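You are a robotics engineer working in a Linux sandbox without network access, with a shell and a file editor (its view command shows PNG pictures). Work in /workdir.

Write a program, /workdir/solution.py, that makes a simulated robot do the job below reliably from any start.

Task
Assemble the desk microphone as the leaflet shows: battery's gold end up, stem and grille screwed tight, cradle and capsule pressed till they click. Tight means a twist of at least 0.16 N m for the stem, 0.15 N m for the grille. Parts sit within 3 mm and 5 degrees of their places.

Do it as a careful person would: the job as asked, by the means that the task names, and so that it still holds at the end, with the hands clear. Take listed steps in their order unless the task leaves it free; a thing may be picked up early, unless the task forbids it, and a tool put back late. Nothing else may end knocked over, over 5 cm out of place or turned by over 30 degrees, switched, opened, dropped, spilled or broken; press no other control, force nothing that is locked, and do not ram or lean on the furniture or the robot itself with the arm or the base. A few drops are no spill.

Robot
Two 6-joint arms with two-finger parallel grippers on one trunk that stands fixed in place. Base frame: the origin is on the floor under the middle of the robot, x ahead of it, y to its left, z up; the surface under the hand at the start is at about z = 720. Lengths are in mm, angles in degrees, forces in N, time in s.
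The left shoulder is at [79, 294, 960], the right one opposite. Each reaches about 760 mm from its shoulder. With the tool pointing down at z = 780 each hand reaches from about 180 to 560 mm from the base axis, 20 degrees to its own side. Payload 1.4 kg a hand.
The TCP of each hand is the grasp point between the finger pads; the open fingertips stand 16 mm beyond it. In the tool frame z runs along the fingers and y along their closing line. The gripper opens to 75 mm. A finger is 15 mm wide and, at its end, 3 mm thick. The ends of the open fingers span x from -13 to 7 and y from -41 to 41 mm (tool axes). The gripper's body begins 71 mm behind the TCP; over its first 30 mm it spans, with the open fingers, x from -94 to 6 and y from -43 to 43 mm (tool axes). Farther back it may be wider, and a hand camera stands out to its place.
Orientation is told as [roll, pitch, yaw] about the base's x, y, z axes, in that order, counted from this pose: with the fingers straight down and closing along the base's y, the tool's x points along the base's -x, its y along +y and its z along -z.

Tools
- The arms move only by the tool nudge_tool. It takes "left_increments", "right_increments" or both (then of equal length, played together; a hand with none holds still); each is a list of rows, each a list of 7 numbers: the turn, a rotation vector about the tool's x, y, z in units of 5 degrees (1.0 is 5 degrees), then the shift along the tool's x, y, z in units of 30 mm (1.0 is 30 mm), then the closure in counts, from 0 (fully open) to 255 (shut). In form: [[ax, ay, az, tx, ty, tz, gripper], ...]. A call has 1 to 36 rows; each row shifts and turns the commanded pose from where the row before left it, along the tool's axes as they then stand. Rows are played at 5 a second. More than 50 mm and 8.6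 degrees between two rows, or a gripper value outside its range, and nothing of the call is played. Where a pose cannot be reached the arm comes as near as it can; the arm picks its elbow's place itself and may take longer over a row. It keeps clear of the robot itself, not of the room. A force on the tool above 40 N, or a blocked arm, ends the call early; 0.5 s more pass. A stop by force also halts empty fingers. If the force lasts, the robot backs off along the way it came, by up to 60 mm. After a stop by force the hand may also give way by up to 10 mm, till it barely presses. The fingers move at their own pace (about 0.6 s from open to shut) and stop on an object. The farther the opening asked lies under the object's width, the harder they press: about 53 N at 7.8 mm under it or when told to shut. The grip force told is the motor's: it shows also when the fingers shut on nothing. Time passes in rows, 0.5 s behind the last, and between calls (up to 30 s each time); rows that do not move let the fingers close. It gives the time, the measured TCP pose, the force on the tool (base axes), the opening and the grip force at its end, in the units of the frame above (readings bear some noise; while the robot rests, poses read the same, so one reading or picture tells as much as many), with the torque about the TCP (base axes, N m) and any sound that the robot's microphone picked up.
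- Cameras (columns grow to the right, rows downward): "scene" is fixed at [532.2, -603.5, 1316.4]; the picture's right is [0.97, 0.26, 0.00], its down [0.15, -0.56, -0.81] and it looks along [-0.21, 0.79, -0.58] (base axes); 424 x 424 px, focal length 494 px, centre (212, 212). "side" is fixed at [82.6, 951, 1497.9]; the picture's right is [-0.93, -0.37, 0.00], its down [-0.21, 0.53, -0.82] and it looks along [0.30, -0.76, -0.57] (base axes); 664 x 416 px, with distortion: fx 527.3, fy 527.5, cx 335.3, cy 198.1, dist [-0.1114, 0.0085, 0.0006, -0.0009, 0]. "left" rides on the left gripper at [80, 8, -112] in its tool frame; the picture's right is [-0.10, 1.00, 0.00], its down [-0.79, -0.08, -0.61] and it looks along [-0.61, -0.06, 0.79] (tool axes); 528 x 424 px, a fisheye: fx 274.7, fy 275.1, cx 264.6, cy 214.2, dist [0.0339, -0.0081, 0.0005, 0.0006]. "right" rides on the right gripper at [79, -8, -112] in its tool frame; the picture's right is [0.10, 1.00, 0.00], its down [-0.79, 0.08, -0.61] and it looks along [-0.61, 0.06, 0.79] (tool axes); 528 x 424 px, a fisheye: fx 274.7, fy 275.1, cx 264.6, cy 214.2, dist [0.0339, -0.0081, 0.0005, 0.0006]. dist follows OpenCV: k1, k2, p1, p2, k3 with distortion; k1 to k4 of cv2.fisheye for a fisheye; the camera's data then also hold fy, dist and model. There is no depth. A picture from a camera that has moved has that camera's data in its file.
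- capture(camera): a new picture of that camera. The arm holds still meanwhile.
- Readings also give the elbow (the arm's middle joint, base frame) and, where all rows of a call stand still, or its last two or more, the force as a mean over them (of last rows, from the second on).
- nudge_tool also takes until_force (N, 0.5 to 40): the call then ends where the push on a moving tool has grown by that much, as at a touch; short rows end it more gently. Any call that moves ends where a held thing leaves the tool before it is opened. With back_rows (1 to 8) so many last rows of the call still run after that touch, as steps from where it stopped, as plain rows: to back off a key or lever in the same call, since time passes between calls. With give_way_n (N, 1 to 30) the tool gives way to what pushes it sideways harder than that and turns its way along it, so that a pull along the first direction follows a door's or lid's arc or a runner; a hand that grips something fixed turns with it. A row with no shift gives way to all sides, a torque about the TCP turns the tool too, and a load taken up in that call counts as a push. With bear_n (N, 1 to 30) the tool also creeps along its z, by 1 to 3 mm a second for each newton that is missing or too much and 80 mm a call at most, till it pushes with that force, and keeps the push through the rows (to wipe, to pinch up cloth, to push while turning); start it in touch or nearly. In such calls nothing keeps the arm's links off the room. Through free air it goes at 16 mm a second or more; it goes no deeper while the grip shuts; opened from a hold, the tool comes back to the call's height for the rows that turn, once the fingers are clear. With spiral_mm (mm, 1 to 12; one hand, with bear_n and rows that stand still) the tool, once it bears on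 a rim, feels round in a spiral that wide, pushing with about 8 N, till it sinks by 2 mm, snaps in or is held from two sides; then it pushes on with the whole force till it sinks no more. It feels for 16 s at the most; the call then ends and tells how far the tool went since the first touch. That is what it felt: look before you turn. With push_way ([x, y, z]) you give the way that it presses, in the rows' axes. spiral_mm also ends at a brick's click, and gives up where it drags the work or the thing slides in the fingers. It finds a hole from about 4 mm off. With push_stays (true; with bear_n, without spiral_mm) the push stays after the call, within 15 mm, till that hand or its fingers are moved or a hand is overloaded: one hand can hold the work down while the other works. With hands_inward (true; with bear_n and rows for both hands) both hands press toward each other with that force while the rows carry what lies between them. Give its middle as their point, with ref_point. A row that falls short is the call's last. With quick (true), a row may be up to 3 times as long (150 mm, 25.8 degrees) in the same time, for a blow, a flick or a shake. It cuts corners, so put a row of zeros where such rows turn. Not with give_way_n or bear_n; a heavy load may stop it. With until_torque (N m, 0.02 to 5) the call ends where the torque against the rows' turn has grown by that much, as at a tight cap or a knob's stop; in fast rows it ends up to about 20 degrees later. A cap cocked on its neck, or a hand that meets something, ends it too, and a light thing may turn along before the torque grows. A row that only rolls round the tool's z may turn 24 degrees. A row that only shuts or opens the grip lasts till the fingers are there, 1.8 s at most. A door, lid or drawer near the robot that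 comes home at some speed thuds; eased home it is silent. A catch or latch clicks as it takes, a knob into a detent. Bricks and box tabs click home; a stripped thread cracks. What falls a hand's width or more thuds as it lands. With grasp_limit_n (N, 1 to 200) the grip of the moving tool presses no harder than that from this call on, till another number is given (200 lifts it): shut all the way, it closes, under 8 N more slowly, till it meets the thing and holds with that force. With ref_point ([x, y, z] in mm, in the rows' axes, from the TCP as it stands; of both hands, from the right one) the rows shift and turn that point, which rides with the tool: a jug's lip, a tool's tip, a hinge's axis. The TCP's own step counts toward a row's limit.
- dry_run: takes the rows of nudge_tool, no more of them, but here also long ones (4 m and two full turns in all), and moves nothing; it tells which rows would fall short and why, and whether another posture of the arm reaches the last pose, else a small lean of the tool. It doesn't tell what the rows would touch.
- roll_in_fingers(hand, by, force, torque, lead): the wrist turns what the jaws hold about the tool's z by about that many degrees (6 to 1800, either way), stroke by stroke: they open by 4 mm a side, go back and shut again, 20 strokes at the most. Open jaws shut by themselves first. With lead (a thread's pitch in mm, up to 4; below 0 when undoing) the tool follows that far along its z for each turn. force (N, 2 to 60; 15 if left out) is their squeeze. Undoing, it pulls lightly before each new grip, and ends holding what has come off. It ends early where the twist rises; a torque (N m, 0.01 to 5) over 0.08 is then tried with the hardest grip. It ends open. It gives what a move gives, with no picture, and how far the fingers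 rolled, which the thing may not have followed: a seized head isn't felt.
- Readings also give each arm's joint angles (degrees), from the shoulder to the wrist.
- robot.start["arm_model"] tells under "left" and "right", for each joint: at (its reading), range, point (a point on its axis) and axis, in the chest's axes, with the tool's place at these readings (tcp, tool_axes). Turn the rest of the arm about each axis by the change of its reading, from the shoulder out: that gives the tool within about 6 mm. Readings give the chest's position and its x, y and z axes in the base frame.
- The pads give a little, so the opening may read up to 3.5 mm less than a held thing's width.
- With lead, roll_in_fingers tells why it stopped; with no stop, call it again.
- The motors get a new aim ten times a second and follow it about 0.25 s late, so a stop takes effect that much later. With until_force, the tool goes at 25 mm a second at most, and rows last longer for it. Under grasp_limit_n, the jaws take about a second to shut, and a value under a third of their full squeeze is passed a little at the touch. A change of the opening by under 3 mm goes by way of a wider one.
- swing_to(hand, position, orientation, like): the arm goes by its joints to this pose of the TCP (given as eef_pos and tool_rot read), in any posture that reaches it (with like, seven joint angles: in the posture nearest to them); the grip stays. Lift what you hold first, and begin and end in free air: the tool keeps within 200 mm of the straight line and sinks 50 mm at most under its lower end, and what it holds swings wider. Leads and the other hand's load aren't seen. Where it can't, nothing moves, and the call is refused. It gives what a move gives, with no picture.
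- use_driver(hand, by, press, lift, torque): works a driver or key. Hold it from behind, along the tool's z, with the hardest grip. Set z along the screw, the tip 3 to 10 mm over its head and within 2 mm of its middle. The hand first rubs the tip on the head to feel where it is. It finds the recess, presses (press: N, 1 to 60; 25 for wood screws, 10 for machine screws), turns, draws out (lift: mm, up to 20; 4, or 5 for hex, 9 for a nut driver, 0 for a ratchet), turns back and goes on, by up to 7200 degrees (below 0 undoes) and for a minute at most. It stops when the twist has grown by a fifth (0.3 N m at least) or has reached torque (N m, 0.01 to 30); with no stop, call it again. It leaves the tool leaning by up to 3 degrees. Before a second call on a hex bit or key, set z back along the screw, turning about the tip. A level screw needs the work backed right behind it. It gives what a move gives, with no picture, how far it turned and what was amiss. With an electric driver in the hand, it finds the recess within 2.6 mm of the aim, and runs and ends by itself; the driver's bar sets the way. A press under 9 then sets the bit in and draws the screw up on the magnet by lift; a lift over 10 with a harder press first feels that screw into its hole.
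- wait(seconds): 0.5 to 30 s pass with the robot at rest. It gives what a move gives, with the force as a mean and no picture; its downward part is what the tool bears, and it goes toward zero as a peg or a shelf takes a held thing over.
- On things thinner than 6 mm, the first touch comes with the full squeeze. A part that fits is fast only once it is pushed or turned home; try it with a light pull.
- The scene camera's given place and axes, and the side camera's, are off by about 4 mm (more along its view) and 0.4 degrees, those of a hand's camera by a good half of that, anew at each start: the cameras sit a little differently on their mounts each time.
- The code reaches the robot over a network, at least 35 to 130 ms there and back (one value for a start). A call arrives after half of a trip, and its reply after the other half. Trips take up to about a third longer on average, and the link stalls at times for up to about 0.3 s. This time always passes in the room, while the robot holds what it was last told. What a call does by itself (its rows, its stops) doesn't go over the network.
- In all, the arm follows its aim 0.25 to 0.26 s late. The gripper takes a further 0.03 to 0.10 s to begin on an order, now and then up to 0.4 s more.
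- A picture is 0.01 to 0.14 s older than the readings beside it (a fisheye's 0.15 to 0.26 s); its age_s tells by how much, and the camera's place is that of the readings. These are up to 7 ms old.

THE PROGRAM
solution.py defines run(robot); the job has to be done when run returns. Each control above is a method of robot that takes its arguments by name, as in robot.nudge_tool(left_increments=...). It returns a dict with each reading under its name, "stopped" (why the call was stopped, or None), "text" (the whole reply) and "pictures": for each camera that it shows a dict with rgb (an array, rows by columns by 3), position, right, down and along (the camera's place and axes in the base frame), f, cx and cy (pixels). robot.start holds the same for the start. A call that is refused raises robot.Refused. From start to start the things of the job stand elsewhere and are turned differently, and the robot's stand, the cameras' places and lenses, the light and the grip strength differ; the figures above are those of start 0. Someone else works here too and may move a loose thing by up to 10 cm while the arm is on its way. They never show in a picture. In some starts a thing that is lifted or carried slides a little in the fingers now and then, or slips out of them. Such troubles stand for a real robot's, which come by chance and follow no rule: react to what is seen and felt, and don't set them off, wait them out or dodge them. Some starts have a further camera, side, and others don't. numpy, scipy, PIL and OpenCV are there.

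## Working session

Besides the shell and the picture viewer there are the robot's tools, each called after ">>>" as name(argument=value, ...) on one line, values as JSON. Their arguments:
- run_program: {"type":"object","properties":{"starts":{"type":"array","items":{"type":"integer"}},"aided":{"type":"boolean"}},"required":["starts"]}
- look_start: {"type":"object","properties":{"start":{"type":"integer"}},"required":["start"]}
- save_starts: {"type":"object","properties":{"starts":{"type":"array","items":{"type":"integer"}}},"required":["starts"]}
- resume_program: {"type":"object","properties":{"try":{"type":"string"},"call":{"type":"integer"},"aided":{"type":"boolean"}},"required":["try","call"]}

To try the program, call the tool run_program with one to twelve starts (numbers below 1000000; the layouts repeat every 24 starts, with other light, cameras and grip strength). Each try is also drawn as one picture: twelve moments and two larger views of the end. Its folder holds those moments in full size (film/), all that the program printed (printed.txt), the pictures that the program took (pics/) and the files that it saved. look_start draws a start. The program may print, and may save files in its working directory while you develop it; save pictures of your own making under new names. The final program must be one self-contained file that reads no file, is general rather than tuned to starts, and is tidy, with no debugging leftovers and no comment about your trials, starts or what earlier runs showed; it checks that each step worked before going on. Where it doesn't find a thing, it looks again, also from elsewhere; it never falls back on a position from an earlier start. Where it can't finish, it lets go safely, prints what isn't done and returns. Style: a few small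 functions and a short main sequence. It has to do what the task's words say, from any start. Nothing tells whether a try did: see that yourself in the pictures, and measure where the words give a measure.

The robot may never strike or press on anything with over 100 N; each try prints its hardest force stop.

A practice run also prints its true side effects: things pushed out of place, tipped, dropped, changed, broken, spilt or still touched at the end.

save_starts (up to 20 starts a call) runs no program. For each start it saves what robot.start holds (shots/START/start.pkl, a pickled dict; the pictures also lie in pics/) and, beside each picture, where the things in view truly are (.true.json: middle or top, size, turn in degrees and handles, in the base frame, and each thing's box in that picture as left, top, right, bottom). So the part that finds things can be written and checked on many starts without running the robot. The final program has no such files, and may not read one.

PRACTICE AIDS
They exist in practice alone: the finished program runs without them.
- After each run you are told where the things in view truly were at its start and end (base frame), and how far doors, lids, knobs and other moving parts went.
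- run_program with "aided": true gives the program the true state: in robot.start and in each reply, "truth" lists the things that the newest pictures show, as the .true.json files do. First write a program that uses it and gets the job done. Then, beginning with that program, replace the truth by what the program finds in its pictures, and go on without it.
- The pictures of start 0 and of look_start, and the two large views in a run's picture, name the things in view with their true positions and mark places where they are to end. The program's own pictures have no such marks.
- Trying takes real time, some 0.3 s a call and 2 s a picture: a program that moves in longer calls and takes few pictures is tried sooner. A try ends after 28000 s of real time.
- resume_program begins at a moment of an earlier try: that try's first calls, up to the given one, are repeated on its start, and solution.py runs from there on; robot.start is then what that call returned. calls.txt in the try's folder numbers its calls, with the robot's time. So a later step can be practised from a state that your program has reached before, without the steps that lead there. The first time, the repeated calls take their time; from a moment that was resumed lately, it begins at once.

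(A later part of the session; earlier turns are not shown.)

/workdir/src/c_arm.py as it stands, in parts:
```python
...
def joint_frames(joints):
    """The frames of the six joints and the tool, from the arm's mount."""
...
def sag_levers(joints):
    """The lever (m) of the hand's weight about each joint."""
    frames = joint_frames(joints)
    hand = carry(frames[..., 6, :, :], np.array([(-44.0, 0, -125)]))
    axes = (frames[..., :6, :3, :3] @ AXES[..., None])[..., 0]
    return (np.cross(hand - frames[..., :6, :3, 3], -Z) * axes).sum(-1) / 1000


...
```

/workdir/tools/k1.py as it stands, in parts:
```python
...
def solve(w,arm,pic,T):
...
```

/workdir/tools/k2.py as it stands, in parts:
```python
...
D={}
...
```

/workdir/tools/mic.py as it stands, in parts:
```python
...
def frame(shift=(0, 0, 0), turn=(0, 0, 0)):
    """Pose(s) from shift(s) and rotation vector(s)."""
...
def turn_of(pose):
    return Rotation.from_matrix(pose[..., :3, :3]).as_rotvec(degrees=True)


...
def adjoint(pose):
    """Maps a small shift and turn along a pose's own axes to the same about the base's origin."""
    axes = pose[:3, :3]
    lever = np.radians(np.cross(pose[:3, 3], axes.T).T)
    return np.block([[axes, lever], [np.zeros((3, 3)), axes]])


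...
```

```bash
cd /workdir && cat tools/k1.py tools/k2.py tools/dv.py tools/dev_solution.py tools/h.py; ls view/cams_*
```

```text
# true camera poses of logged looks, from the things' true places
from h import *
import glob
def truth_poses(w,T):
    P={}
    for n,b in w.things.items():
        if b.name in('leaflet','holder') or NAMES[n] not in T or not b.known or b.root.parent is not None: continue
        t=T[NAMES[n]]
        if t['tilt']>1: continue
        P[n]=frame([*t['centre'][:2],720 if b.parent is None else 724 if n=='shield' else t['foot_top_z'][0]],[0,0,t['yaw']])
    return P
def solve(w,arm,pic,T):
    P=truth_poses(w,T)
    ns=[n for n in P if w.things[n].seen]
    if len(ns)<2 or 'foot' not in ns and len(ns)<4: return
    A=np.array([w.things[n].pose[:3,3] for n in ns]);B=np.array([P[n][:3,3] for n in ns])
    if 'foot' in ns:
        A=np.vstack([A,carry(w.things['foot'].pose,100*np.eye(3)[:2])]);B=np.vstack([B,carry(P['foot'],100*np.eye(3)[:2])])
    a,b=A[:,:2]-A[:,:2].mean(0),B[:,:2]-B[:,:2].mean(0)
    R=spin(Z,np.degrees(np.arctan2((a[:,0]*b[:,1]-a[:,1]*b[:,0]).sum(),(a*b).sum())));R[:2,3]=B[:,:2].mean(0)-R[:2,:2]@A[:,:2].mean(0)
    pose=R@arm.camera.pose
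    for sp in (1,.5):
        F=Filter();cam=Body('camera',None,F);cam.put(None,pose,np.array([4,4,4,1,1,1])*sp);bs=[]
        for n,p in P.items():
            b=Body(n,SHAPES[n],F);b.put(None,p,[.35,.35,.2,.1,.1,.4] if n!='shield' else [.5,.5,.5,2,2,2]);bs.append(b)
        hs=[]
        for o in arm.hand+([arm.held] if arm.held else []):
            b=Body(o.name,o.shape,F);b.put(cam,inv(arm.camera.pose)@o.pose,np.zeros(6));hs.append(b)
        S=absorb(F,cam,pic,bs,bs+hs);pose=cam.pose
    return pose,F.covariance[:6,:6],sum(s.seen for s in S.values()),len(S)
if __name__=='__main__':
  for run in sorted(glob.glob('runs/%s_*'%sys.argv[2]))[int(sys.argv[1])::2]:
    run=run[5:];last={};out=[]
    for f in sorted(glob.glob('runs/%s/L*.pkl'%run)):
        k=os.path.basename(f)[1:-4]
        try: w,arm,data,T=unsnap(run,int(k[:3]),k[3:])
        except Exception: continue
        if arm.side in last and (apart(last[arm.side],arm.kin.read)<(25,5)).all(): continue
        held,arm.held=arm.held,None;prior=arm.camera.pose
        pic,S=w.look(arm,data=data);arm.held=held
        r=solve(w,arm,pic,T)
        if r:
            last[arm.side]=arm.kin.read
            out.append(dict(k=k,side=arm.side,read=arm.kin.read,q=arm.kin.joints,mount=arm.kin.mount,nominal=inv(arm.kin.read)@camera_pose(data),local=arm.camera.local,held=held and held.name,cam=r[0],cov=r[1],n=r[2:],prior=prior,post=arm.camera.pose,force=arm.force))
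    pickle.dump(out,open('view/cams_%s.pkl'%run,'wb'));print(run,len(out),flush=True)
from h import *
import glob
from scipy.optimize import least_squares
D={}
for f in sorted(glob.glob('view/cams_*.pkl')):
    for d in pickle.load(open(f,'rb')):
        if d['n'][0]>=.7*d['n'][1] and np.sqrt(np.diag(d['cov'])[:3]).max()<2: D.setdefault((f[-6:-4],d['side']),[]).append(d)
if __name__=='__main__':
  for key in [('79','left'),('79','right'),('84','left')]:
    print(key,D[key][0]['local'][:3,3]-D[key][0]['nominal'][:3,3])
    for d in D[key][:24]:
        tool=d['cam']@inv(d['local'])
        print(d['k'],'q',d['q'].round(),'dpos',(tool-d['read'])[:3,3].round(),'rot(tool)',turn_of(inv(d['read'])@tool),'dq',joints_for(frame(-d['mount'])@tool)-d['q'],d['held'] or '')
# dev wrapper: logging and saved states round mic.run
from h import *
import traceback
VERB=int(os.environ.get('VERB',1))
def tr(w,n):
    t=w.robot.truth.get(NAMES[n])
    return None if t is None else np.array([*t['centre'][:2],t['foot_top_z'][0]-720,t['yaw'],t['tilt']])
def wrap(obj,name,before=None,after=None):
    f=getattr(obj,name)
    def g(*a,**k):
        if before: before(*a,**k)
        r=f(*a,**k)
        if after: after(r,*a,**k)
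        return r
    setattr(obj,name,g)
N=[0]
def P(w,*a): print('%3d'%w.robot.n,*a,flush=True)
def hd(p):
    return 'p%.0f h%.0f'%(np.degrees(np.arcsin(-p[2,0])),np.degrees(np.arctan2(-p[0,1],p[1,1])))
def rel(w,n):
    "true and estimated offset of a part from its axis on the foot, in base axes"
    f,t=tr(w,'foot'),tr(w,n)
    if f is None or t is None: return ''
    F=frame([f[0],f[1],720],[0,0,f[3]]);b=w.things[n];y=SOCKET if n=='shield' else STUD
    c=w.robot.truth[NAMES[n]]['centre']
    e=b.pose@frame([0,0,b.shape.height/2]);E=(e-w.things['foot'].pose@frame([0,y,0]))[:3,3]
    return 'true %s z%.0f tilt%.0f yaw%.0f | est %s z%.1f tilt%.0f'%(np.array(c[:2])-(F@frame([0,y,0]))[:2,3],t[2],t[4],t[3],E[:2],height_of(b),np.degrees(np.arccos(min(1,b.pose[2,2]))))
CUR=['stem'];PRE=[0,''];SL=['']
V=[None];CAP=[]
def looked(r,w,arm,*more,data=None):
    pic,S=r;N[0]+=1;show(pic,S).save('o%03d.jpg'%N[0],quality=88)
    n=CUR[0];b=w.things[n];s=S.get(b);side=''
    if more:
        S2=V[0][1][1];show(V[0][0][1][1],S2).save('o%03ds.jpg'%N[0],quality=88);s2=S2.get(b)
        side=' side %s%s'%('%.2f/%.2f%s'%(s2.score,s2.quality,'' if s2.seen else '!') if s2 else '-',''.join(' no-'+k.name[:4] for k,g in S2.items() if not g.seen and k.root.name=='foot' and k is not b))
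    t=tr(w,n);near=b.known and t is not None and norm((b.pose-w.things['foot'].pose)[:2,3])<60
    P(w,' look%d %s'%(N[0],arm.side[0])+PRE[1]+(SL[0] if arm.held else '')+side,'%s %.2f/%.2f%s'%(n[:4],s.score,s.quality,'' if s.seen else '!') if s else '-','miss:'+','.join(k.name[:4] for k,g in S.items() if not g.seen and k is not b),
      rel(w,n) if near else 'true %s est %s'%(t,b.pose[:3,3]-[0,0,720]) if b.known else '')
    K.append((N[0],arm.side,arm.kin.read,arm.pose,arm.camera.pose,arm.camera.local,arm.held and arm.held.name,w.robot.last.get('t'),{k:(b.pose,true_pose(w.robot.truth,k)) for k,b in w.things.items() if b.known and b.seen and b.parent is None and NAMES[k] in w.robot.truth}))
    pickle.dump((K,[a.kin.mount for a in w.arms]),open('K.pkl','wb'))
    # things that moved by themselves
    for k,b in w.things.items():
        t=tr(w,k)
        if t is not None and k!='holder':
            if k in OLD and b.root.parent is None and b.root is not w.things['foot'] or k=='foot' and k in OLD:
                if norm((t-OLD[k])[:2])>4 or abs(t[4]-OLD[k][4])>8: P(w,'MOVED',k,OLD[k],t)
            OLD[k]=t
K=[];OLD={}
def save(w,tag):
    r=w.robot;w.robot=None
    pickle.dump((w,r.n,r.truth,N[0]),open('state_%s.pkl'%tag,'wb'));w.robot=r
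def install():
    wrap(World,'look',after=looked)
    def cap0(w,a): PRE[0]=a.kin.read
    def cap1(r,w,a): m=inv(PRE[0])@a.kin.read;PRE[1]=' settle %.1f/%.1f'%(norm(m[:3,3]),norm(turn_of(m))) if norm(m[:3,3])>.4 else ''
    def cap2(r,w,a):
        cap1(r,w,a);second=CAP and CAP[0]==N[0];CAP[:]=[N[0]]
        snap('L%03d%s.pkl'%(N[0]+1,'s'*bool(second)),(w,a.side,r,w.robot.truth))
    World.log_views=lambda w,v,s:V.__setitem__(0,(v,s))
    wrap(World,'side_view',after=lambda r,w,a,p,l:P(w,'view',hd(r),'d%.0f'%norm((r@a.other.camera.local)[:3,3]-p),'REST'*(r is a.other.rest)))
    wrap(World,'capture',cap0,cap2)
    def log_slide(w,arm,present,best,local,taken):
        m=inv(arm.held.local);d=local@m;SL[0]=' slide %.2f/%.2f %s%s'%(present,best,np.r_[d[[0,2],3],turn_of(d)[1]].round(),' TAKEN'*bool(taken))
    World.log_slide=log_slide
    def log(w,body,present,best,pose,share):
        if body.name!='leaflet' and (body.known and share>.7 or best>NEEDED[body.name]) and (w.robot.n or body.known): P(w,'  search',body.name,'known' if body.known else '','present %.2f share %.2f best %.2f'%(present,share,best),pose[:2,3] if pose is not None else '',tr(w,body.name))
    World.log=log
    def fit0(w,b): CUR[0]=b.name;save(w,b.name);P(w,'=====',b.name,'t=%.0f'%w.robot.last.get('t',0),'foot',tr(w,'foot'))
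    wrap(mic,'fit',before=fit0)
    wrap(mic,'plan_grip',after=lambda r,w,b,*a:P(w,'plan %.2f'%r[0],r[1] and r[1].side,r[1] and hd(b.pose@r[2].local)+' z%.0f w%.0f'%(r[2].local[2,3],r[2].width)))
    wrap(mic,'reach',after=lambda r,a,b,g,*k:P(a.world,'reached',a.side[0],hd(a.pose),(inv(b.pose@g.local)@a.pose)[:3,3],turn_of(inv(b.pose@g.local)@a.pose),'push %.1f'%a.force[2]))
    def tk(r,a,b): P(a.world,'held w%.1f'%a.width)
    wrap(mic,'take_hold',after=tk)
    def scr(w,b,s,h,angle,beside=None): save(w,'screw_%s%d'%(b.name,beside is not None));P(w,'screw',s.arm and s.arm.side,'p%d %d..%d angle %.0f'%(s.pitch,s.first,s.last,angle))
    wrap(mic,'screw',before=scr)
    wrap(mic,'stroke',after=lambda r,a,b,s,h,slow,press:P(a.world,' stroke',slow*'slow','%.0f'%r[0],r[1]*'STOP',LAST[0],'foot',tr(a.world,'foot'),'body %s'%tr(a.world,'body')[3:] if b.name=='grille' else ''))
    def played(r,a,*steps,**k):
        l=a.world.robot.last
        if 'until_torque' in k: LAST[0]='T%s F%s'%(np.array(l[a.side+'_torque'])*100,np.array(l[a.side+'_force']))
        if LOW[0]: LOW.append('%.1f/%.0f'%(height_of(a.held) if a.held else a.pose[2,3]-720,a.force[2]))
    wrap(Arm,'play',after=played)
    def cr1(r,a,goal,way,pace=12,push=6,near=.8,done=None):
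        m=a.shift_to(goal,a.pose)
        if pace==4: P(a.world,'press',hd(a.pose),*LOW[1:],'off',m[:2],'lag',a.shift_to(a.aim,a.kin.read))
        elif m@way>near or near<1 and norm(m)>2.5: P(a.world,'creep short',m,'q',a.kin.joints,*LOW[1:],'F',a.force)
        LOW[:]=[0]
    def cr0(*a,**k): LOW[:]=[1]
    wrap(Arm,'creep',cr0,cr1)
LAST=[''];LOW=[0]
def final(w):
    w.robot.capture(camera='scene')
    for n in PARTS: print('END',n,rel(w,n))
    g,b,s,f=[tr(w,n) for n in('grille','body','stem','foot')]
    if all(x is not None for x in(g,b,s,f)): print('END grille-body %.0f stem-foot %.0f'%((g[3]-b[3])%360,(s[3]-f[3])%360))
def logged(f):
    def g(*a,**k):
        out=sys.stdout;sys.stdout=open('log.txt','w',buffering=1)
        try: f(*a,**k)
        except Exception: traceback.print_exc(file=sys.stdout)
        sys.stdout=out
    return g
@logged
def whole(robot):
    install();W=[];wrap(World,'__init__',after=lambda r,w,rb:W.append(w));t0=time.time()
    mic.run(Rec(robot))
    if W[0].robot.truth: final(W[0])
    print('calls',W[0].robot.n,'looks',N[0],'real %.0f cpu %.0f'%(time.time()-t0,time.process_time()))
def restore(robot,run,tag):
    import glob
    install();w,n,truth,N[0]=pickle.load(open(glob.glob('/workdir/runs/%s/state_%s.pkl'%(run,tag))[0],'rb'))
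    w.robot=Rec(robot);w.robot.n=n;w.robot.truth=truth
    for b in w.things.values(): b.shape=SHAPES[b.name]
    w.failures=w.lenience=0
    for a in w.arms: a.sag=getattr(a,'sag',np.eye(4))
    return w
@logged
def go_on(robot,run,tag,upto=None):
    w=restore(robot,run,tag);names=list(PARTS);first=tag.replace('screw_','').rstrip('01')
    try:
        for n in names[names.index(first):names.index(upto)+1 if upto else None]: mic.fit(w,w.things[n])
    except Trouble as e: print('Stopped',e)
    clear_hands(w);final(w)
import sys; sys.path.insert(0,'/workdir/tools')
import dv
def run(robot): dv.whole(robot)
# dev harness
import sys,os,pickle,time; sys.path.insert(0,'/workdir/tools')
from mic import *
import mic
from PIL import Image
np.set_printoptions(precision=1,suppress=True,linewidth=220)
NAMES={'foot':'cast foot','holder':'pop shield','sleeve':'foam sleeve','body':'microphone body','cradle':'shock cradle','grille':'grille','shield':'pop shield','stem':'stem','capsule':'capsule','battery':'battery','leaflet':'leaflet','next leaflet':'leaflet2'}
def true_pose(truth,n):
    t=truth[NAMES[n]];return frame([*t['centre'][:2],724 if n=='shield' else 720],[0,0,t['yaw']])
def note(T,things):
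    for t in things:
        n=t['name']
        if n=='leaflet' and t['centre'][1]>330: n='leaflet2'
        T[n]=t
    return T
def show(pic,S,s=2):
    im=cv2.resize(pic.data['rgb'],None,fx=s,fy=s,interpolation=cv2.INTER_CUBIC)
    for b,g in S.items():
        for u in g.linearise()[0]: cv2.circle(im,(int((u[0]+.5)*s*16-8),int((u[1]+.5)*s*16-8)),12,(255,0,255) if g.seen else (255,255,0),-1,cv2.LINE_AA,4)
    return Image.fromarray(im)
def extra(r):
    return [l for l in r['text'].split('\n') if not l.startswith(('stops so far','left_','right_','chest','left joints','right joints','truth','t:'))]
class Rec:
    def __init__(s,robot): s._r=robot; s.start=robot.start; s.Refused=robot.Refused; s.n=0; s.last=robot.start; s.truth=note({},robot.start.get('truth',[]))
    def __getattr__(s,k):
        if k.startswith('_'): raise AttributeError(k)
        def f(**a):
            r=getattr(s._r,k)(**a); s.n+=1; note(s.truth,r.get('truth',[]));s.last=r
            if k=='capture':
                if 'heard' in r['text']: print('  [%d] in capture'%s.n,r['text'][:200])
            elif extra(r) and 'every row is in reach' not in r['text']: print('  [%d]'%s.n,' / '.join(extra(r))[:200])
            return r
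        return f
def init(w,T):
    for n,b in w.things.items():
        if not b.known and NAMES[n] in T: b.put(None,true_pose(T,n),[1,1,0,0,0,1*(b.name in('foot','holder','shield','leaflet'))])
class Fake:
    def __init__(s,st): s.start=st; s.Refused=Exception
def raw(run,k):
    "the k-th look of a run"
    import glob
    fs=sorted([f for f in glob.glob('/workdir/runs/%s/pics/*.png'%run) if '/000_' not in f and ('left' in f or 'right' in f)],key=lambda f:int(os.path.basename(f).split('_')[0]))
    return fs[k-3]
def load_pic(f):
    import json
    d=json.load(open(f.replace('.png','.json')));d['rgb']=np.array(Image.open(f).convert('RGB'));return d
def fake_take(arm,data,local0,width=None):
    "sets the arm's reading from a picture's camera pose (local0: nominal camera mount)"
    p=camera_pose(data)@inv(local0);s=arm.side
    arm.take({s+'_eef_pos':p[:3,3],s+'_tool_rot':Rotation.from_matrix((p@inv(DOWN))[:3,:3]).as_euler('xyz',degrees=True),s+'_width':width or arm.width,s+'_force':(0,0,0)})
def load_state(run,tag):
    w,n,truth,N=pickle.load(open('/workdir/runs/%s/state_%s.pkl'%(run,tag),'rb'))
    for b in w.things.values(): b.shape=SHAPES[b.name]
    w.failures=0;return w

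class _P(pickle.Pickler):
    def persistent_id(s,o):
        if isinstance(o,Shape): return [k for k,v in ALLSH.items() if v is o][0]
        if isinstance(o,Rec): return 'robot'
class _U(pickle.Unpickler):
    def persistent_load(s,k): return ALLSH.get(k)
ALLSH={**SHAPES,'f-':FINGERS[-1],'f+':FINGERS[1],'palm':PALM}
def snap(f,o):
    try: _P(open(f,'wb'),protocol=4).dump(o)
    except IndexError: pass
def unsnap(run,k,s=''):
    "world, arm, picture data, truth before look k"
    w,side,data,T=_U(open('/workdir/runs/%s/L%03d%s.pkl'%(run,k,s),'rb')).load();w.lenience=0;return w,w.arms[side=='right'],data,T
view/cams_046_start74.pkl
view/cams_046_start75.pkl
view/cams_046_start76.pkl
view/cams_046_start77.pkl
view/cams_046_start78.pkl
view/cams_046_start79.pkl
view/cams_046_start80.pkl
view/cams_046_start81.pkl
view/cams_046_start82.pkl
view/cams_046_start83.pkl
view/cams_046_start84.pkl
view/cams_046_start85.pkl
```

```bash
cd /workdir && tools/py tools/k2.py 2>&1 | cut -c1-170; tools/py - <<'E'
import sys; sys.path.insert(0,'/workdir/tools')
from k2 import *
print({k:len(v) for k,v in D.items()})
E
```

```text
('79', 'left') [-0.7  0.4  1.9]
004 q [-17.  -6.  28. -30.  -1.  -8.] dpos [-2. -1.  1.] rot(tool) [-0.3 -2.4 -2.5] dq [ 0.2 -2.8  2.1 -1.8 -0.   2.4] 
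007 q [-14.   6.  17. -40.   3.   6.] dpos [-2. -1.  2.] rot(tool) [ 0.5 -2.5 -2.6] dq [ 0.2 -2.8  2.9 -2.6 -0.3  2.3] 
008 q [-45.  41.   1. -40.   1.  -3.] dpos [-5. -3. -3.] rot(tool) [-0.4 -2.4 -2.4] dq [-0.7 -2.   3.9 -4.2  0.3  3. ] 
009 q [-44.  45.   2. -44.   0.  -4.] dpos [-4. -2. -3.] rot(tool) [-0.6 -2.4 -2.5] dq [-0.5 -2.   3.9 -4.3  0.5  3. ] 
011 q [-43.  53. -22. -28.  -1.  95.] dpos [-0. -4. -3.] rot(tool) [ 2.3 -0.3 -2.6] dq [-0.6 -2.1  4.5 -4.6  0.6  3.2] stem
027 q [-36.  26.  26. -49.  -1. -72.] dpos [-3. -1. -2.] rot(tool) [-2.8 -0.1 -2.5] dq [-0.7 -1.7  3.2 -4.2  0.8  3.2] 
028 q [-36.  30.  28. -55.  -1. -72.] dpos [-3. -1. -2.] rot(tool) [-2.6 -0.1 -2.3] dq [-0.7 -1.5  3.  -3.9  0.8  3. ] 
030 q [-43.  50. -26. -21.  -2.  95.] dpos [-1. -4. -3.] rot(tool) [ 2.6 -0.5 -2.3] dq [-0.7 -2.7  5.3 -5.1  0.8  3.1] cradle
089 q [-10.  33.  -7. -28. -25.  99.] dpos [ 2.  6. -5.] rot(tool) [ 1.8  1.7 -1.7] dq [ 1.2 -1.4  4.  -4.3 -1.4  1.3] 
090 q [-12.  34.  -3. -33. -25. 100.] dpos [-0. -1.  3.] rot(tool) [ 2.5 -0.1 -1.5] dq [-0.3 -2.7  3.6 -3.8  0.6  3. ] 
092 q [-33.  49. -34. -21. -24. 107.] dpos [-1. -2. -2.] rot(tool) [ 2.5  0.1 -1.7] dq [-0.5 -3.7  7.  -6.2  0.8  3.3] shield
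113 q [-16.  33.  -6. -30. -17. 103.] dpos [-2. -2.  3.] rot(tool) [ 2.9 -0.3 -1.6] dq [-0.8 -3.3  4.4 -4.2  1.   3.2] shield
119 q [ -9.  30.   1. -37. -37.  98.] dpos [-3. -1.  1.] rot(tool) [ 2.2  0.  -0.8] dq [-0.4 -2.8  4.2 -4.4  0.4  2.9] shield
122 q [ -5.  31.   2. -35. -37.  93.] dpos [-2.  0.  1.] rot(tool) [ 2.1  0.1 -0.9] dq [-0.1 -2.5  3.9 -4.1  0.1  2.5] 
124 q [ -6.  33.   4. -38. -34.  92.] dpos [-2.  1.  3.] rot(tool) [ 2.6 -0.4 -1.1] dq [-0.1 -3.2  4.2 -4.1  0.6  2.9] 
('79', 'right') [ 4.9 -0.7 -1.4]
003 q [ 49.  23.  -3. -24.  -3. -24.] dpos [-8. 11.  1.] rot(tool) [-0.6 -4.8  1.7] dq [ 2.6 -3.8  4.7 -5.3 -1.9 -4. ] 
005 q [ 17.  -4.  28. -29.   0.  -7.] dpos [-2.  3.  1.] rot(tool) [ 0.1 -4.8  1.5] dq [ 1.1 -4.8  3.7 -3.6 -1.  -2.5] 
006 q [ 40.  28. -12. -31.  -6. -19.] dpos [-7.  9.  4.] rot(tool) [-0.4 -4.9  2. ] dq [ 2.1 -4.6  6.5 -6.3 -2.  -3.4] 
015 q [ 43.  36.   5. -36.   1. 103.] dpos [-4.  8.  3.] rot(tool) [4.1 2.4 1.4] dq [ 1.9 -3.2  4.8 -6.1 -1.4 -3.4] 
017 q [ 43.  41.   9. -45.   2. 103.] dpos [-3.  7.  3.] rot(tool) [4.2 2.3 1.7] dq [ 1.7 -3.   4.7 -6.4 -1.3 -3.4] 
034 q [ 16.  24.  25. -45.   2.  -1.] dpos [-2.  2. -1.] rot(tool) [ 0.9 -4.7  1.7] dq [ 0.8 -4.2  5.4 -5.8 -1.1 -2.6] 
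035 q [ 16.  28.  27. -50.   2.  -0.] dpos [-2.  4. -2.] rot(tool) [ 1.  -4.5  1.4] dq [ 1.2 -3.6  5.  -5.9 -1.  -2.7] 
037 q [ 32.  39. -15. -20.   2. -46.] dpos [-4.  7. -1.] rot(tool) [-2.4 -4.4  1.6] dq [ 1.6 -5.   7.4 -7.2 -1.6 -3.3] body
041 q [ 18.  54. -26. -23.   2. 103.] dpos [-2.  3.  4.] rot(tool) [4.5 2.2 1.6] dq [ 1.  -5.4  9.2 -8.7 -1.3 -2.7] 
044 q [ 31.  29. -11. -14.   1. -94.] dpos [-3.  8.  1.] rot(tool) [-4.8 -1.1  1.7] dq [ 1.9 -4.6  6.1 -6.2 -1.5 -3.6] battery
046 q [ 36.  21.  -0. -34.   3.   5.] dpos [-6.  7.  3.] rot(tool) [ 1.8 -4.4  1.5] dq [ 1.8 -4.3  5.4 -5.6 -2.  -3.5] battery
047 q [ 28.  27. -13. -11.   9. -97.] dpos [-3.  8.  1.] rot(tool) [-4.5 -0.9  0.8] dq [ 2.  -4.3  5.5 -5.9 -1.6 -3.4] battery
051 q [ 31.  61. -30. -28. -10.  99.] dpos [-4.  6.  4.] rot(tool) [4.5 2.  2.5] dq [ 1.3 -5.1  9.4 -8.9 -1.4 -2.9] 
053 q [ 31.  64. -30. -31. -10.  99.] dpos [-4.  5.  3.] rot(tool) [4.  1.8 2.5] dq [ 1.2 -4.3  8.3 -8.1 -1.2 -2.9] capsule
054 q [ 47.  30.  -8. -18.  -9.  94.] dpos [-6.  8.  2.] rot(tool) [4.4 1.5 3.1] dq [ 2.  -3.3  4.6 -5.6 -1.3 -4.3] capsule
058 q [  3.  40.   8. -65.   4.   7.] dpos [-3.  1.  5.] rot(tool) [ 1.2 -4.4  1.7] dq [ 0.2 -4.   6.7 -7.2 -0.7 -2.1] 
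061 q [ 36.  20.   1. -38.   1.  -0.] dpos [-6.  7.  4.] rot(tool) [ 1.1 -4.6  1.4] dq [ 1.8 -4.4  5.5 -5.7 -1.8 -3.1] sleeve
068 q [ 36.  29. -17. -20.   1.  -0.] dpos [-6.  8.  1.] rot(tool) [ 1.2 -4.6  1.2] dq [ 1.9 -4.7  6.5 -6.4 -1.7 -3.1] grille
072 q [ 42.  28. -11. -13.   2. 103.] dpos [-5.  8.  2.] rot(tool) [4.2 2.5 1.4] dq [ 2.1 -3.9  5.6 -6.4 -1.5 -3.6] 
074 q [ 42.  30.  -3. -22.   2. 103.] dpos [-4.  8.  2.] rot(tool) [4.1 2.6 1.4] dq [ 2.1 -3.4  5.1 -6.2 -1.7 -3.6] 
085 q [ 22.  20.   7. -33.  40.  74.] dpos [-4.  2.  1.] rot(tool) [ 3.5  0.4 -1.3] dq [ 1.1 -4.2  5.4 -6.2 -1.6 -2.8] 
087 q [ 26.  23.  10. -42.  39.  70.] dpos [-5.  4.  1.] rot(tool) [ 3.4  0.  -1.4] dq [ 1.4 -4.1  5.7 -6.8 -1.5 -2.9] 
('84', 'left') [-0.7 -1.1  2. ]
003 q [-55.   6.  17. -42.  12.  28.] dpos [-0.  9. -7.] rot(tool) [-0.4  2.2  1.8] dq [ 1.1  0.6  0.6  0.8 -0.9 -2.4] 
004 q [-18.  -6.  28. -34.   0.  -4.] dpos [-3.  2. -3.] rot(tool) [1.3 1.2 1.1] dq [ 0.9  0.5  0.1  0.7 -1.3 -2. ] 
007 q [-15.   5.  18. -44.   4.   9.] dpos [-4.  3. -3.] rot(tool) [1.1 1.7 1.2] dq [ 1.   0.5 -0.1  1.1 -1.6 -2. ] 
009 q [-36.  36. -21. -45.  11.  19.] dpos [ 1.  8. -7.] rot(tool) [0.4 2.7 1.7] dq [ 1.2  1.7 -2.   2.5 -1.8 -2.3] 
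010 q [-11.  36. -25. -33.   3.   7.] dpos [-2.  2. -3.] rot(tool) [0.9 2.2 1.3] dq [ 0.5  1.8 -2.6  2.8 -1.3 -1.6] 
012 q [  7.  31.  20. -52.   2.   3.] dpos [-1. -0. -0.] rot(tool) [2.  1.4 1. ] dq [ 0.8  1.  -1.4  1.7 -2.  -1.8] 
015 q [-26.  51. -19. -34.   2. -92.] dpos [ 1.  7. -4.] rot(tool) [ 1.6 -1.7  0.8] dq [ 1.4  1.4 -1.9  2.2 -1.6 -2.2] stem
019 q [-21.  51. -24. -27.  12. 100.] dpos [-2.  2. -2.] rot(tool) [-1.8  0.9  1.6] dq [ 0.6  1.5 -2.2  2.3 -1.1 -1.9] 
020 q [-20.  52. -20. -32.  12. 100.] dpos [-2.  3. -2.] rot(tool) [-2.1  1.1  1.4] dq [ 0.7  1.7 -2.7  2.8 -1.4 -1.8] 
024 q [-19.  54. -18. -36.  12.  98.] dpos [-2.  3. -3.] rot(tool) [-1.9  1.1  1.7] dq [ 0.7  1.7 -2.7  2.6 -1.3 -2.1] 
036 q [-20.  -5.  28. -33.   3.  11.] dpos [-3.  4. -1.] rot(tool) [1.1 1.8 1.5] dq [ 1.2  0.7 -0.5  1.4 -1.6 -2.6] 
038 q [-46.  32. -17. -32.  15.  40.] dpos [-2.  9. -7.] rot(tool) [-0.6  1.8  2.2] dq [ 0.8  0.2  0.9  0.5 -0.9 -2.5] 
039 q [-15.   7.  16. -44.   4.   9.] dpos [-4.  3. -3.] rot(tool) [1.3 1.7 1.8] dq [ 0.9  0.5 -0.1  1.1 -1.8 -2.5] 
042 q [-12.  38. -28. -32.   4.   7.] dpos [-3.  5. -4.] rot(tool) [1.4 1.8 1.6] dq [ 0.9  0.8 -0.8  1.5 -1.9 -2.3] 
043 q [  5.  54. -22. -56.   1.  -1.] dpos [-2.  2. -5.] rot(tool) [2.3 2.1 1.3] dq [ 0.9  2.1 -3.3  3.3 -2.6 -2.1] 
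046 q [-21.  37.  -3. -57.   5.   8.] dpos [-3.  5. -5.] rot(tool) [1.1 1.8 1.7] dq [ 0.8  0.8 -0.6  1.4 -1.6 -2.4] cradle
052 q [-21.  25.   7. -66.   4.   9.] dpos [-2.  6. -7.] rot(tool) [0.9 2.1 1.8] dq [ 0.9  1.1 -0.8  1.6 -1.7 -2.5] body
054 q [-21.  27.  10. -72.   5.   8.] dpos [-3.  5. -7.] rot(tool) [0.9 1.7 1.9] dq [ 0.8  0.7 -0.1  0.9 -1.6 -2.4] body
057 q [-21.  20.  17. -74.   4.   9.] dpos [-3.  5. -7.] rot(tool) [0.9 1.6 1.9] dq [ 0.8  0.5  0.3  0.6 -1.6 -2.4] 
058 q [-35.  15.  36. -78.   2.   5.] dpos [ 0.  8. -6.] rot(tool) [1.2 1.9 1.7] dq [ 1.7  1.1 -0.5  1.2 -2.  -3.2] 
059 q [-35.  20.  37. -83.   2.   5.] dpos [ 0.  8. -5.] rot(tool) [1.1 2.  1.7] dq [ 1.7  1.1 -0.7  1.4 -1.9 -3.1] 
060 q [-37.  16.  36. -77.   8.  20.] dpos [-1.  8. -5.] rot(tool) [0.5 2.2 1.9] dq [ 1.5  1.  -0.4  1.2 -1.8 -3. ] 
061 q [-36.  20.  36. -82.   8.  20.] dpos [-1.  8. -5.] rot(tool) [0.8 2.3 1.9] dq [ 1.5  0.9 -0.5  1.4 -2.1 -3. ] 
062 q [-32.  16.  36. -76.  -6. -16.] dpos [-0.  7. -5.] rot(tool) [1.7 1.5 1.6] dq [ 1.4  1.1 -0.7  1.7 -1.8 -3.1] 
{('74', 'right'): 21, ('74', 'left'): 21, ('75', 'left'): 25, ('75', 'right'): 7, ('76', 'right'): 28, ('76', 'left'): 11, ('77', 'left'): 16, ('77', 'right'): 12, ('78', 'left'): 37, ('78', 'right'): 8, ('79', 'right'): 22, ('79', 'left'): 15, ('80', 'left'): 43, ('80', 'right'): 12, ('81', 'left'): 11, ('81', 'right'): 21, ('82', 'left'): 38, ('82', 'right'): 8, ('83', 'right'): 36, ('83', 'left'): 17, ('84', 'left'): 49, ('84', 'right'): 15, ('85', 'left'): 8, ('85', 'right'): 21}
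```

```bash
cd /workdir && cat > tools/k3.py <<'E'
# marginal-likelihood fit of the arms' error model
from k2 import *
from scipy.optimize import minimize
def feats(d):
    q=d['q'];F=frame(d['mount'])@joint_frames(q);tool=d['read'];camn=tool@d['nominal']
    A=adjoint(inv(camn))
    full=np.array([adjoint(p)[:,3:]@a for p,a in zip(F,AXES)]).T
    about=adjoint(frame(tool[:3,3]))[:,3:]
    ori=about@full[3:]
    lev=sag_levers(q)
    f={'off':full,'ori':ori,'sag':full*lev,'osag':ori*lev,'shift':np.eye(6,3),'brot':about,'brotf':adjoint(frame(d['mount']))[:,3:],
       'srot':about@F[0][:3,:3],'frot':about@F[2][:3,:3],'wrot':about@F[4][:3,:3],'trot':adjoint(tool)[:,3:],'tshift':adjoint(tool)[:,:3],'wshift':adjoint(F[4])[:,:3],
       'gain':full*(q-[0,30,0,-45,0,0])/100,'ogain':ori*(q-[0,30,0,-45,0,0])/100,'cam':adjoint(camn)}
    f={k:A@v for k,v in f.items()}
    m=inv(camn)@d['cam'];y=np.r_[m[:3,3],turn_of(m)]
    return f,y
G={k:[(*feats(d),d) for d in v] for k,v in D.items()}
def build(names,noise):
    out=[]
    for k,v in G.items():
        H=np.vstack([np.hstack([f[n] for n in names]) for f,y,d in v]);Y=np.concatenate([y for f,y,d in v])
        Nn=np.array([np.hstack([f[n] for n in noise]) for f,y,d in v]);C=np.array([d['cov'] for f,y,d in v])
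        out.append((k,H,Y,Nn,C))
    return out
def nll(x,S,p,fixed,means):
    sd=np.exp(x[:p]);sd=np.where(np.isnan(fixed),sd,fixed);nn=S[0][3].shape[2];ns=np.exp(x[p:p+nn]);mu=x[p+nn:]*means
    tot=0;g=np.zeros_like(x)
    for k,H,Y,Nn,C in S:
        n=len(C);R=C+(Nn*ns**2)@Nn.transpose(0,2,1)
        K=(H*sd**2)@H.T
        for i in range(n): K[6*i:6*i+6,6*i:6*i+6]+=R[i]
        Ki=np.linalg.inv(K);r=Y-H@mu;a=Ki@r
        tot+=.5*(r@a+np.linalg.slogdet(K)[1]);W=Ki-np.outer(a,a)
        g[:p]+=sd**2*((W@H)*H).sum(0)*np.isnan(fixed)
        Wb=np.array([W[6*i:6*i+6,6*i:6*i+6] for i in range(n)])
        g[p:p+nn]+=ns**2*((Wb@Nn)*Nn).sum((0,1));g[p+nn:]-=H.T@a*means
    return tot,g
def fit(names,noise,meaned=('sag','osag'),verbose=True):
    S=build(names,noise);f0=next(iter(G.values()))[0][0];sizes=[f0[n].shape[1] for n in names];p=sum(sizes);nn=S[0][3].shape[2]
    fixed=np.concatenate([[2.3]*3+[.25]*3 if n=='cam' else [np.nan]*s for n,s in zip(names,sizes)])
    means=np.concatenate([[n in meaned]*s for n,s in zip(names,sizes)])*1.
    x=np.r_[np.zeros(p),np.full(nn,-1.5),np.zeros(p)]
    r=minimize(nll,x,args=(S,p,fixed,means),jac=True,method='L-BFGS-B',options=dict(maxiter=120));x=r.x
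    print('==',names,noise,'nll %.1f'%r.fun,flush=True);i=0
    for n,s in zip(names,sizes):
        if n!='cam' and verbose: print('  ',n,np.exp(x[i:i+s]).round(2).tolist(),'mean %s'%x[p+nn+i:p+nn+i+s].round(2).tolist() if n in meaned else '')
        i+=s
    for n in noise:
        s=f0[n].shape[1]
        if verbose: print('   noise',n,np.exp(x[i:i+s]).round(2).tolist())
        i+=s
    return S,x,p,nn,fixed,means
if __name__=='__main__':
    fit(['off','sag','shift','cam'],['off'])
    fit(['off','ori','sag','shift','cam'],['off'])
    fit(['off','ori','sag','osag','shift','brot','brotf','srot','frot','wrot','trot','tshift','wshift','gain','ogain','cam'],['off','ori','shift'])
E
time tools/py tools/k3.py
```

```text
== ['off', 'sag', 'shift', 'cam'] ['off'] nll 67.0
   off [0.33, 0.59, 0.36, 2.12, 1.24, 2.74] 
   sag [1.0, 0.39, 0.73, 2.1, 5.09, 1.0] mean [0.0, 1.21, 0.83, 3.78, 3.89, 0.0]
   shift [9.89, 2.5, 2.96] 
   noise off [0.13, 0.12, 0.03, 0.07, 0.18, 0.13]
== ['off', 'ori', 'sag', 'shift', 'cam'] ['off'] nll -64.2
   off [0.35, 0.44, 0.4, 2.04, 1.24, 2.82] 
   ori [0.23, 0.24, 0.24, 0.24, 0.69, 0.03] 
   sag [1.0, 0.32, 0.63, 2.01, 6.05, 1.0] mean [0.0, 1.03, 0.58, 4.16, 4.13, 0.0]
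   shift [9.57, 2.36, 2.97] 
   noise off [0.13, 0.1, 0.0, 0.06, 0.17, 0.12]
== ['off', 'ori', 'sag', 'osag', 'shift', 'brot', 'brotf', 'srot', 'frot', 'wrot', 'trot', 'tshift', 'wshift', 'gain', 'ogain', 'cam'] ['off', 'ori', 'shift'] nll -985.4
   off [0.23, 0.1, 0.35, 2.04, 1.13, 2.74] 
   ori [0.0, 0.0, 0.0, 0.0, 0.0, 0.0] 
   sag [1.0, 0.49, 0.0, 1.28, 0.22, 1.0] mean [0.0, 1.26, 0.54, 4.89, 23.24, 0.0]
   osag [1.0, 0.0, 1.08, 0.0, 0.52, 1.0] mean [0.0, -0.09, 0.16, -1.1, -11.67, 0.0]
   shift [9.44, 2.3, 2.63] 
   brot [0.28, 0.15, 0.0] 
   brotf [0.16, 0.87, 0.23] 
   srot [0.28, 0.0, 0.0] 
   frot [0.08, 0.0, 0.04] 
   wrot [0.0, 0.0, 0.0] 
   trot [0.0, 0.0, 0.0] 
   tshift [0.41, 0.0, 0.02] 
   wshift [0.68, 0.0, 0.02] 
   gain [0.12, 0.11, 0.19, 0.0, 0.25, 0.0] 
   ogain [0.0, 0.0, 0.02, 0.0, 0.02, 0.0] 
   noise off [0.1, 0.0, 0.0, 0.0, 0.0, 0.0]
   noise ori [0.04, 0.02, 0.02, 0.02, 0.09, 0.0]
   noise shift [0.29, 0.33, 0.34]
real	0m12.267s
user	0m11.703s
sys	0m0.516s
```

```bash
cd /workdir && cat > tools/k4.py <<'E'
from k3 import *
NO=['off','ori','shift']
fit(['off','sag','shift','cam'],NO)
fit(['off','sag','shift','brotf','cam'],NO)
fit(['off','sag','osag','shift','brotf','cam'],NO)
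fit(['off','sag','shift','brotf','brot','cam'],NO)
fit(['off','sag','shift','brotf','gain','cam'],NO)
S,x,p,nn,fixed,means=fit(['off','sag','shift','brotf','cam'],NO,meaned=('off','sag','shift','brotf'))
sd=np.where(np.isnan(fixed),np.exp(x[:p]),fixed);ns=np.exp(x[p:p+nn]);mu=x[p+nn:]*means
from scipy.linalg import block_diag
for k,H,Y,Nn,C in S:
    K=(H*sd**2)@H.T+block_diag(*(C+(Nn*ns**2)@Nn.transpose(0,2,1)))
    th=mu+sd**2*(H.T@np.linalg.solve(K,Y-H@mu))
    print(k,len(C),'off',th[:6],'sag',th[7:11],'shift',th[12:15],'brot',th[15:18])
E
time tools/py tools/k4.py
```

```text
== ['off', 'sag', 'shift', 'cam'] ['off', 'ori', 'shift'] nll -172.5
   off [0.32, 0.73, 0.37, 2.1, 1.22, 2.73] 
   sag [1.0, 0.02, 0.8, 1.96, 4.4, 1.0] mean [0.0, 1.35, 0.9, 3.68, 5.84, 0.0]
   shift [9.89, 2.49, 2.86] 
   noise off [0.11, 0.05, 0.0, 0.0, 0.0, 0.12]
   noise ori [0.0, 0.06, 0.06, 0.06, 0.21, 0.0]
   noise shift [0.46, 0.52, 0.89]
== ['off', 'sag', 'shift', 'brotf', 'cam'] ['off', 'ori', 'shift'] nll -889.2
   off [0.23, 0.26, 0.36, 2.15, 1.15, 2.75] 
   sag [1.0, 0.12, 0.03, 1.44, 1.79, 1.0] mean [0.0, 1.24, 0.3, 3.99, 12.7, 0.0]
   shift [9.79, 2.5, 3.0] 
   brotf [0.13, 0.89, 0.23] 
   noise off [0.1, 0.0, 0.0, 0.0, 0.0, 0.0]
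   noise ori [0.03, 0.03, 0.03, 0.03, 0.1, 0.0]
   noise shift [0.37, 0.38, 0.42]
== ['off', 'sag', 'osag', 'shift', 'brotf', 'cam'] ['off', 'ori', 'shift'] nll -924.2
   off [0.23, 0.25, 0.38, 2.05, 1.14, 2.75] 
   sag [1.0, 0.0, 0.0, 1.25, 2.89, 1.0] mean [0.0, 1.23, 0.34, 5.68, 24.39, 0.0]
   osag [1.0, 0.0, 1.1, 0.0, 0.39, 1.0] mean [0.0, -0.05, 0.05, -1.75, -13.84, 0.0]
   shift [9.45, 2.38, 2.53] 
   brotf [0.13, 0.89, 0.23] 
   noise off [0.1, 0.0, 0.0, 0.0, 0.0, 0.0]
   noise ori [0.04, 0.03, 0.03, 0.03, 0.1, 0.0]
   noise shift [0.36, 0.37, 0.39]
== ['off', 'sag', 'shift', 'brotf', 'brot', 'cam'] ['off', 'ori', 'shift'] nll -925.4
   off [0.23, 0.3, 0.35, 2.04, 1.14, 2.74] 
   sag [1.0, 0.01, 0.2, 1.45, 2.97, 1.0] mean [0.0, 1.21, 0.34, 4.01, 12.74, 0.0]
   shift [9.55, 2.58, 2.96] 
   brotf [0.11, 0.9, 0.23] 
   brot [0.19, 0.23, 0.16] 
   noise off [0.1, 0.0, 0.0, 0.0, 0.0, 0.0]
   noise ori [0.03, 0.03, 0.03, 0.03, 0.1, 0.0]
   noise shift [0.34, 0.38, 0.38]
== ['off', 'sag', 'shift', 'brotf', 'gain', 'cam'] ['off', 'ori', 'shift'] nll -913.2
   off [0.22, 0.27, 0.34, 2.14, 1.14, 2.74] 
   sag [1.0, 0.51, 0.0, 1.73, 0.03, 1.0] mean [0.0, 1.24, 0.42, 3.91, 12.95, 0.0]
   shift [9.77, 2.44, 2.96] 
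   brotf [0.14, 0.9, 0.22] 
   gain [0.01, 0.12, 0.2, 0.12, 0.17, 0.0] 
   noise off [0.1, 0.0, 0.0, 0.0, 0.0, 0.0]
   noise ori [0.04, 0.03, 0.03, 0.03, 0.1, 0.0]
   noise shift [0.33, 0.34, 0.38]
== ['off', 'sag', 'shift', 'brotf', 'cam'] ['off', 'ori', 'shift'] nll -926.7
   off [0.23, 0.17, 0.35, 2.13, 1.12, 2.75] mean [-0.01, 0.15, -0.05, 0.04, 0.21, -0.09]
   sag [1.0, 0.14, 0.03, 1.48, 2.27, 1.0] mean [0.0, 1.17, 0.33, 3.92, 12.95, 0.0]
   shift [9.74, 2.35, 1.82] mean [-0.51, -0.76, -2.28]
   brotf [0.14, 0.28, 0.23] mean [0.02, -0.88, -0.01]
   noise off [0.1, 0.0, 0.0, 0.0, 0.0, 0.0]
   noise ori [0.03, 0.03, 0.03, 0.03, 0.1, 0.0]
   noise shift [0.37, 0.37, 0.42]
('74', 'right') 21 off [-0.   0.1 -0.1  2.9  0.1 -0.9] sag [ 1.2  0.3  4.4 10.6] shift [12.1 -2.5 -1.5] brot [-0.1 -0.5 -0. ]
('74', 'left') 21 off [ 0.1  0.2  0.2  0.4 -0.4 -1. ] sag [ 1.2  0.3  4.1 12.8] shift [ 1.5 -1.2 -2.9] brot [ 0.1 -1.1  0.1]
('75', 'left') 25 off [-0.2  0.1  0.1 -0.   1.7 -2.5] sag [ 1.1  0.3  4.4 13.7] shift [ 0.3 -4.3 -2.9] brot [-0.1 -0.9 -0.2]
('75', 'right') 7 off [-0.2  0.1  0.2  1.   1.1  2.8] sag [ 1.2  0.3  3.2 12.3] shift [ 8.4  0.2 -1.3] brot [ 0.1 -0.6 -0.2]
('76', 'right') 28 off [ 0.   0.2  0.3 -2.   0.6 -0.3] sag [ 1.2  0.3  3.7 11.9] shift [-6.7 -0.8  0.7] brot [ 0.1 -1.   0. ]
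('76', 'left') 11 off [-0.1  0.1 -0.3  3.1  1.2 -2.5] sag [ 1.2  0.3  4.4 13. ] shift [ 9.  -2.2 -2.6] brot [-0.1 -0.6 -0.1]
('77', 'left') 16 off [ 0.1  0.1  0.4  1.6 -0.7 -2.7] sag [ 1.1  0.3  5.1 13.3] shift [ 9.3 -0.1 -3.6] brot [-0.1 -0.8  0.1]
('77', 'right') 12 off [ 0.1  0.1 -0.3  0.1 -1.   1.6] sag [ 1.1  0.3  7.3 14. ] shift [-1.1  3.  -3.3] brot [ 0.1 -0.9  0.1]
('78', 'left') 37 off [-0.2 -0.2 -0.9 -4.3  1.3  2.2] sag [ 1.2  0.3  1.9 14.2] shift [-24.3   2.   -0.9] brot [-0.  -0.3 -0.2]
('78', 'right') 8 off [-0.2  0.1 -0.5 -1.9  0.8 -3.1] sag [ 1.2  0.3  4.2 12.4] shift [-12.5  -5.3  -1.7] brot [ 0.  -0.7 -0.2]
('79', 'right') 22 off [ 0.2  0.1  0.1 -4.3 -0.9 -1.9] sag [ 1.2  0.3  3.3 13. ] shift [-19.4  -3.4  -1.6] brot [ 0.3 -1.   0.2]
('79', 'left') 15 off [-0.   0.3  0.1 -2.2 -0.2  2.4] sag [ 1.3  0.3  4.4 11.8] shift [-9.6  2.1 -1.8] brot [-0.1 -1.2 -0. ]
('80', 'left') 43 off [ 0.2  0.1  0.3  4.1 -0.5  0.5] sag [ 1.1  0.3  4.8 13.3] shift [17.5  0.5 -4.9] brot [ 0.2 -0.7  0.2]
('80', 'right') 12 off [-0.2  0.3 -0.   0.2  2.1  2.7] sag [ 1.2  0.3  3.4 14. ] shift [ 2.1 -1.9 -1.5] brot [-0.  -1.2 -0.2]
('81', 'left') 11 off [-0.3  0.2  0.2 -0.3  2.2  1.8] sag [ 1.2  0.3  3.8 13.6] shift [-1.  -0.1 -1.3] brot [ 0.  -0.9 -0.3]
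('81', 'right') 21 off [ 0.1  0.3 -0.2 -1.2 -0.6 -1.1] sag [ 1.2  0.3  4.4 12.5] shift [-6.   1.6 -1.7] brot [-0.1 -1.   0.1]
('82', 'left') 38 off [-0.   0.1 -0.2  0.1  0.8  5.3] sag [ 1.   0.3  2.  14. ] shift [-0.9  1.6 -4. ] brot [ 0.  -0.9 -0. ]
('82', 'right') 8 off [ 0.1  0.2 -0.5 -0.2  0.  -7.5] sag [ 1.2  0.3  3.9 13.8] shift [-1.9 -4.9 -1.7] brot [ 0.  -0.6  0.1]
('83', 'right') 36 off [-0.1  0.1 -0.4  2.   0.9  1.8] sag [ 1.2  0.3  2.7 11.1] shift [ 4.9 -1.  -4.1] brot [-0.  -0.7 -0.1]
('83', 'left') 17 off [ 0.   0.1  0.3 -0.6  0.1  0.2] sag [ 1.2  0.3  3.8 14.2] shift [-2.4  1.1 -1.4] brot [ 0.  -1.1  0. ]
('84', 'left') 49 off [ 0.2  0.4 -0.2  2.  -1.8 -1.5] sag [ 1.3  0.3  5.3 13.7] shift [ 7.3  1.6 -5.6] brot [ 0.  -1.2  0.2]
('84', 'right') 15 off [ 0.2  0.3  0.1 -2.  -1.2  4.2] sag [ 1.2  0.3  2.4 13. ] shift [-8.4  0.1  1.2] brot [-0.2 -1.4  0.2]
('85', 'left') 8 off [-0.1  0.2  0.1 -0.2  1.2 -2.2] sag [ 1.2  0.3  3.5 11.5] shift [-0.8 -3.1 -2.5] brot [-0.  -0.9 -0.1]
('85', 'right') 21 off [ 0.3 -0.   0.2  2.4 -1.6 -0.4] sag [ 1.1  0.3  3.8 13.2] shift [10.9 -1.2 -3.9] brot [ 0.1 -0.8  0.3]
real	0m26.864s
user	0m25.914s
sys	0m0.936s
```

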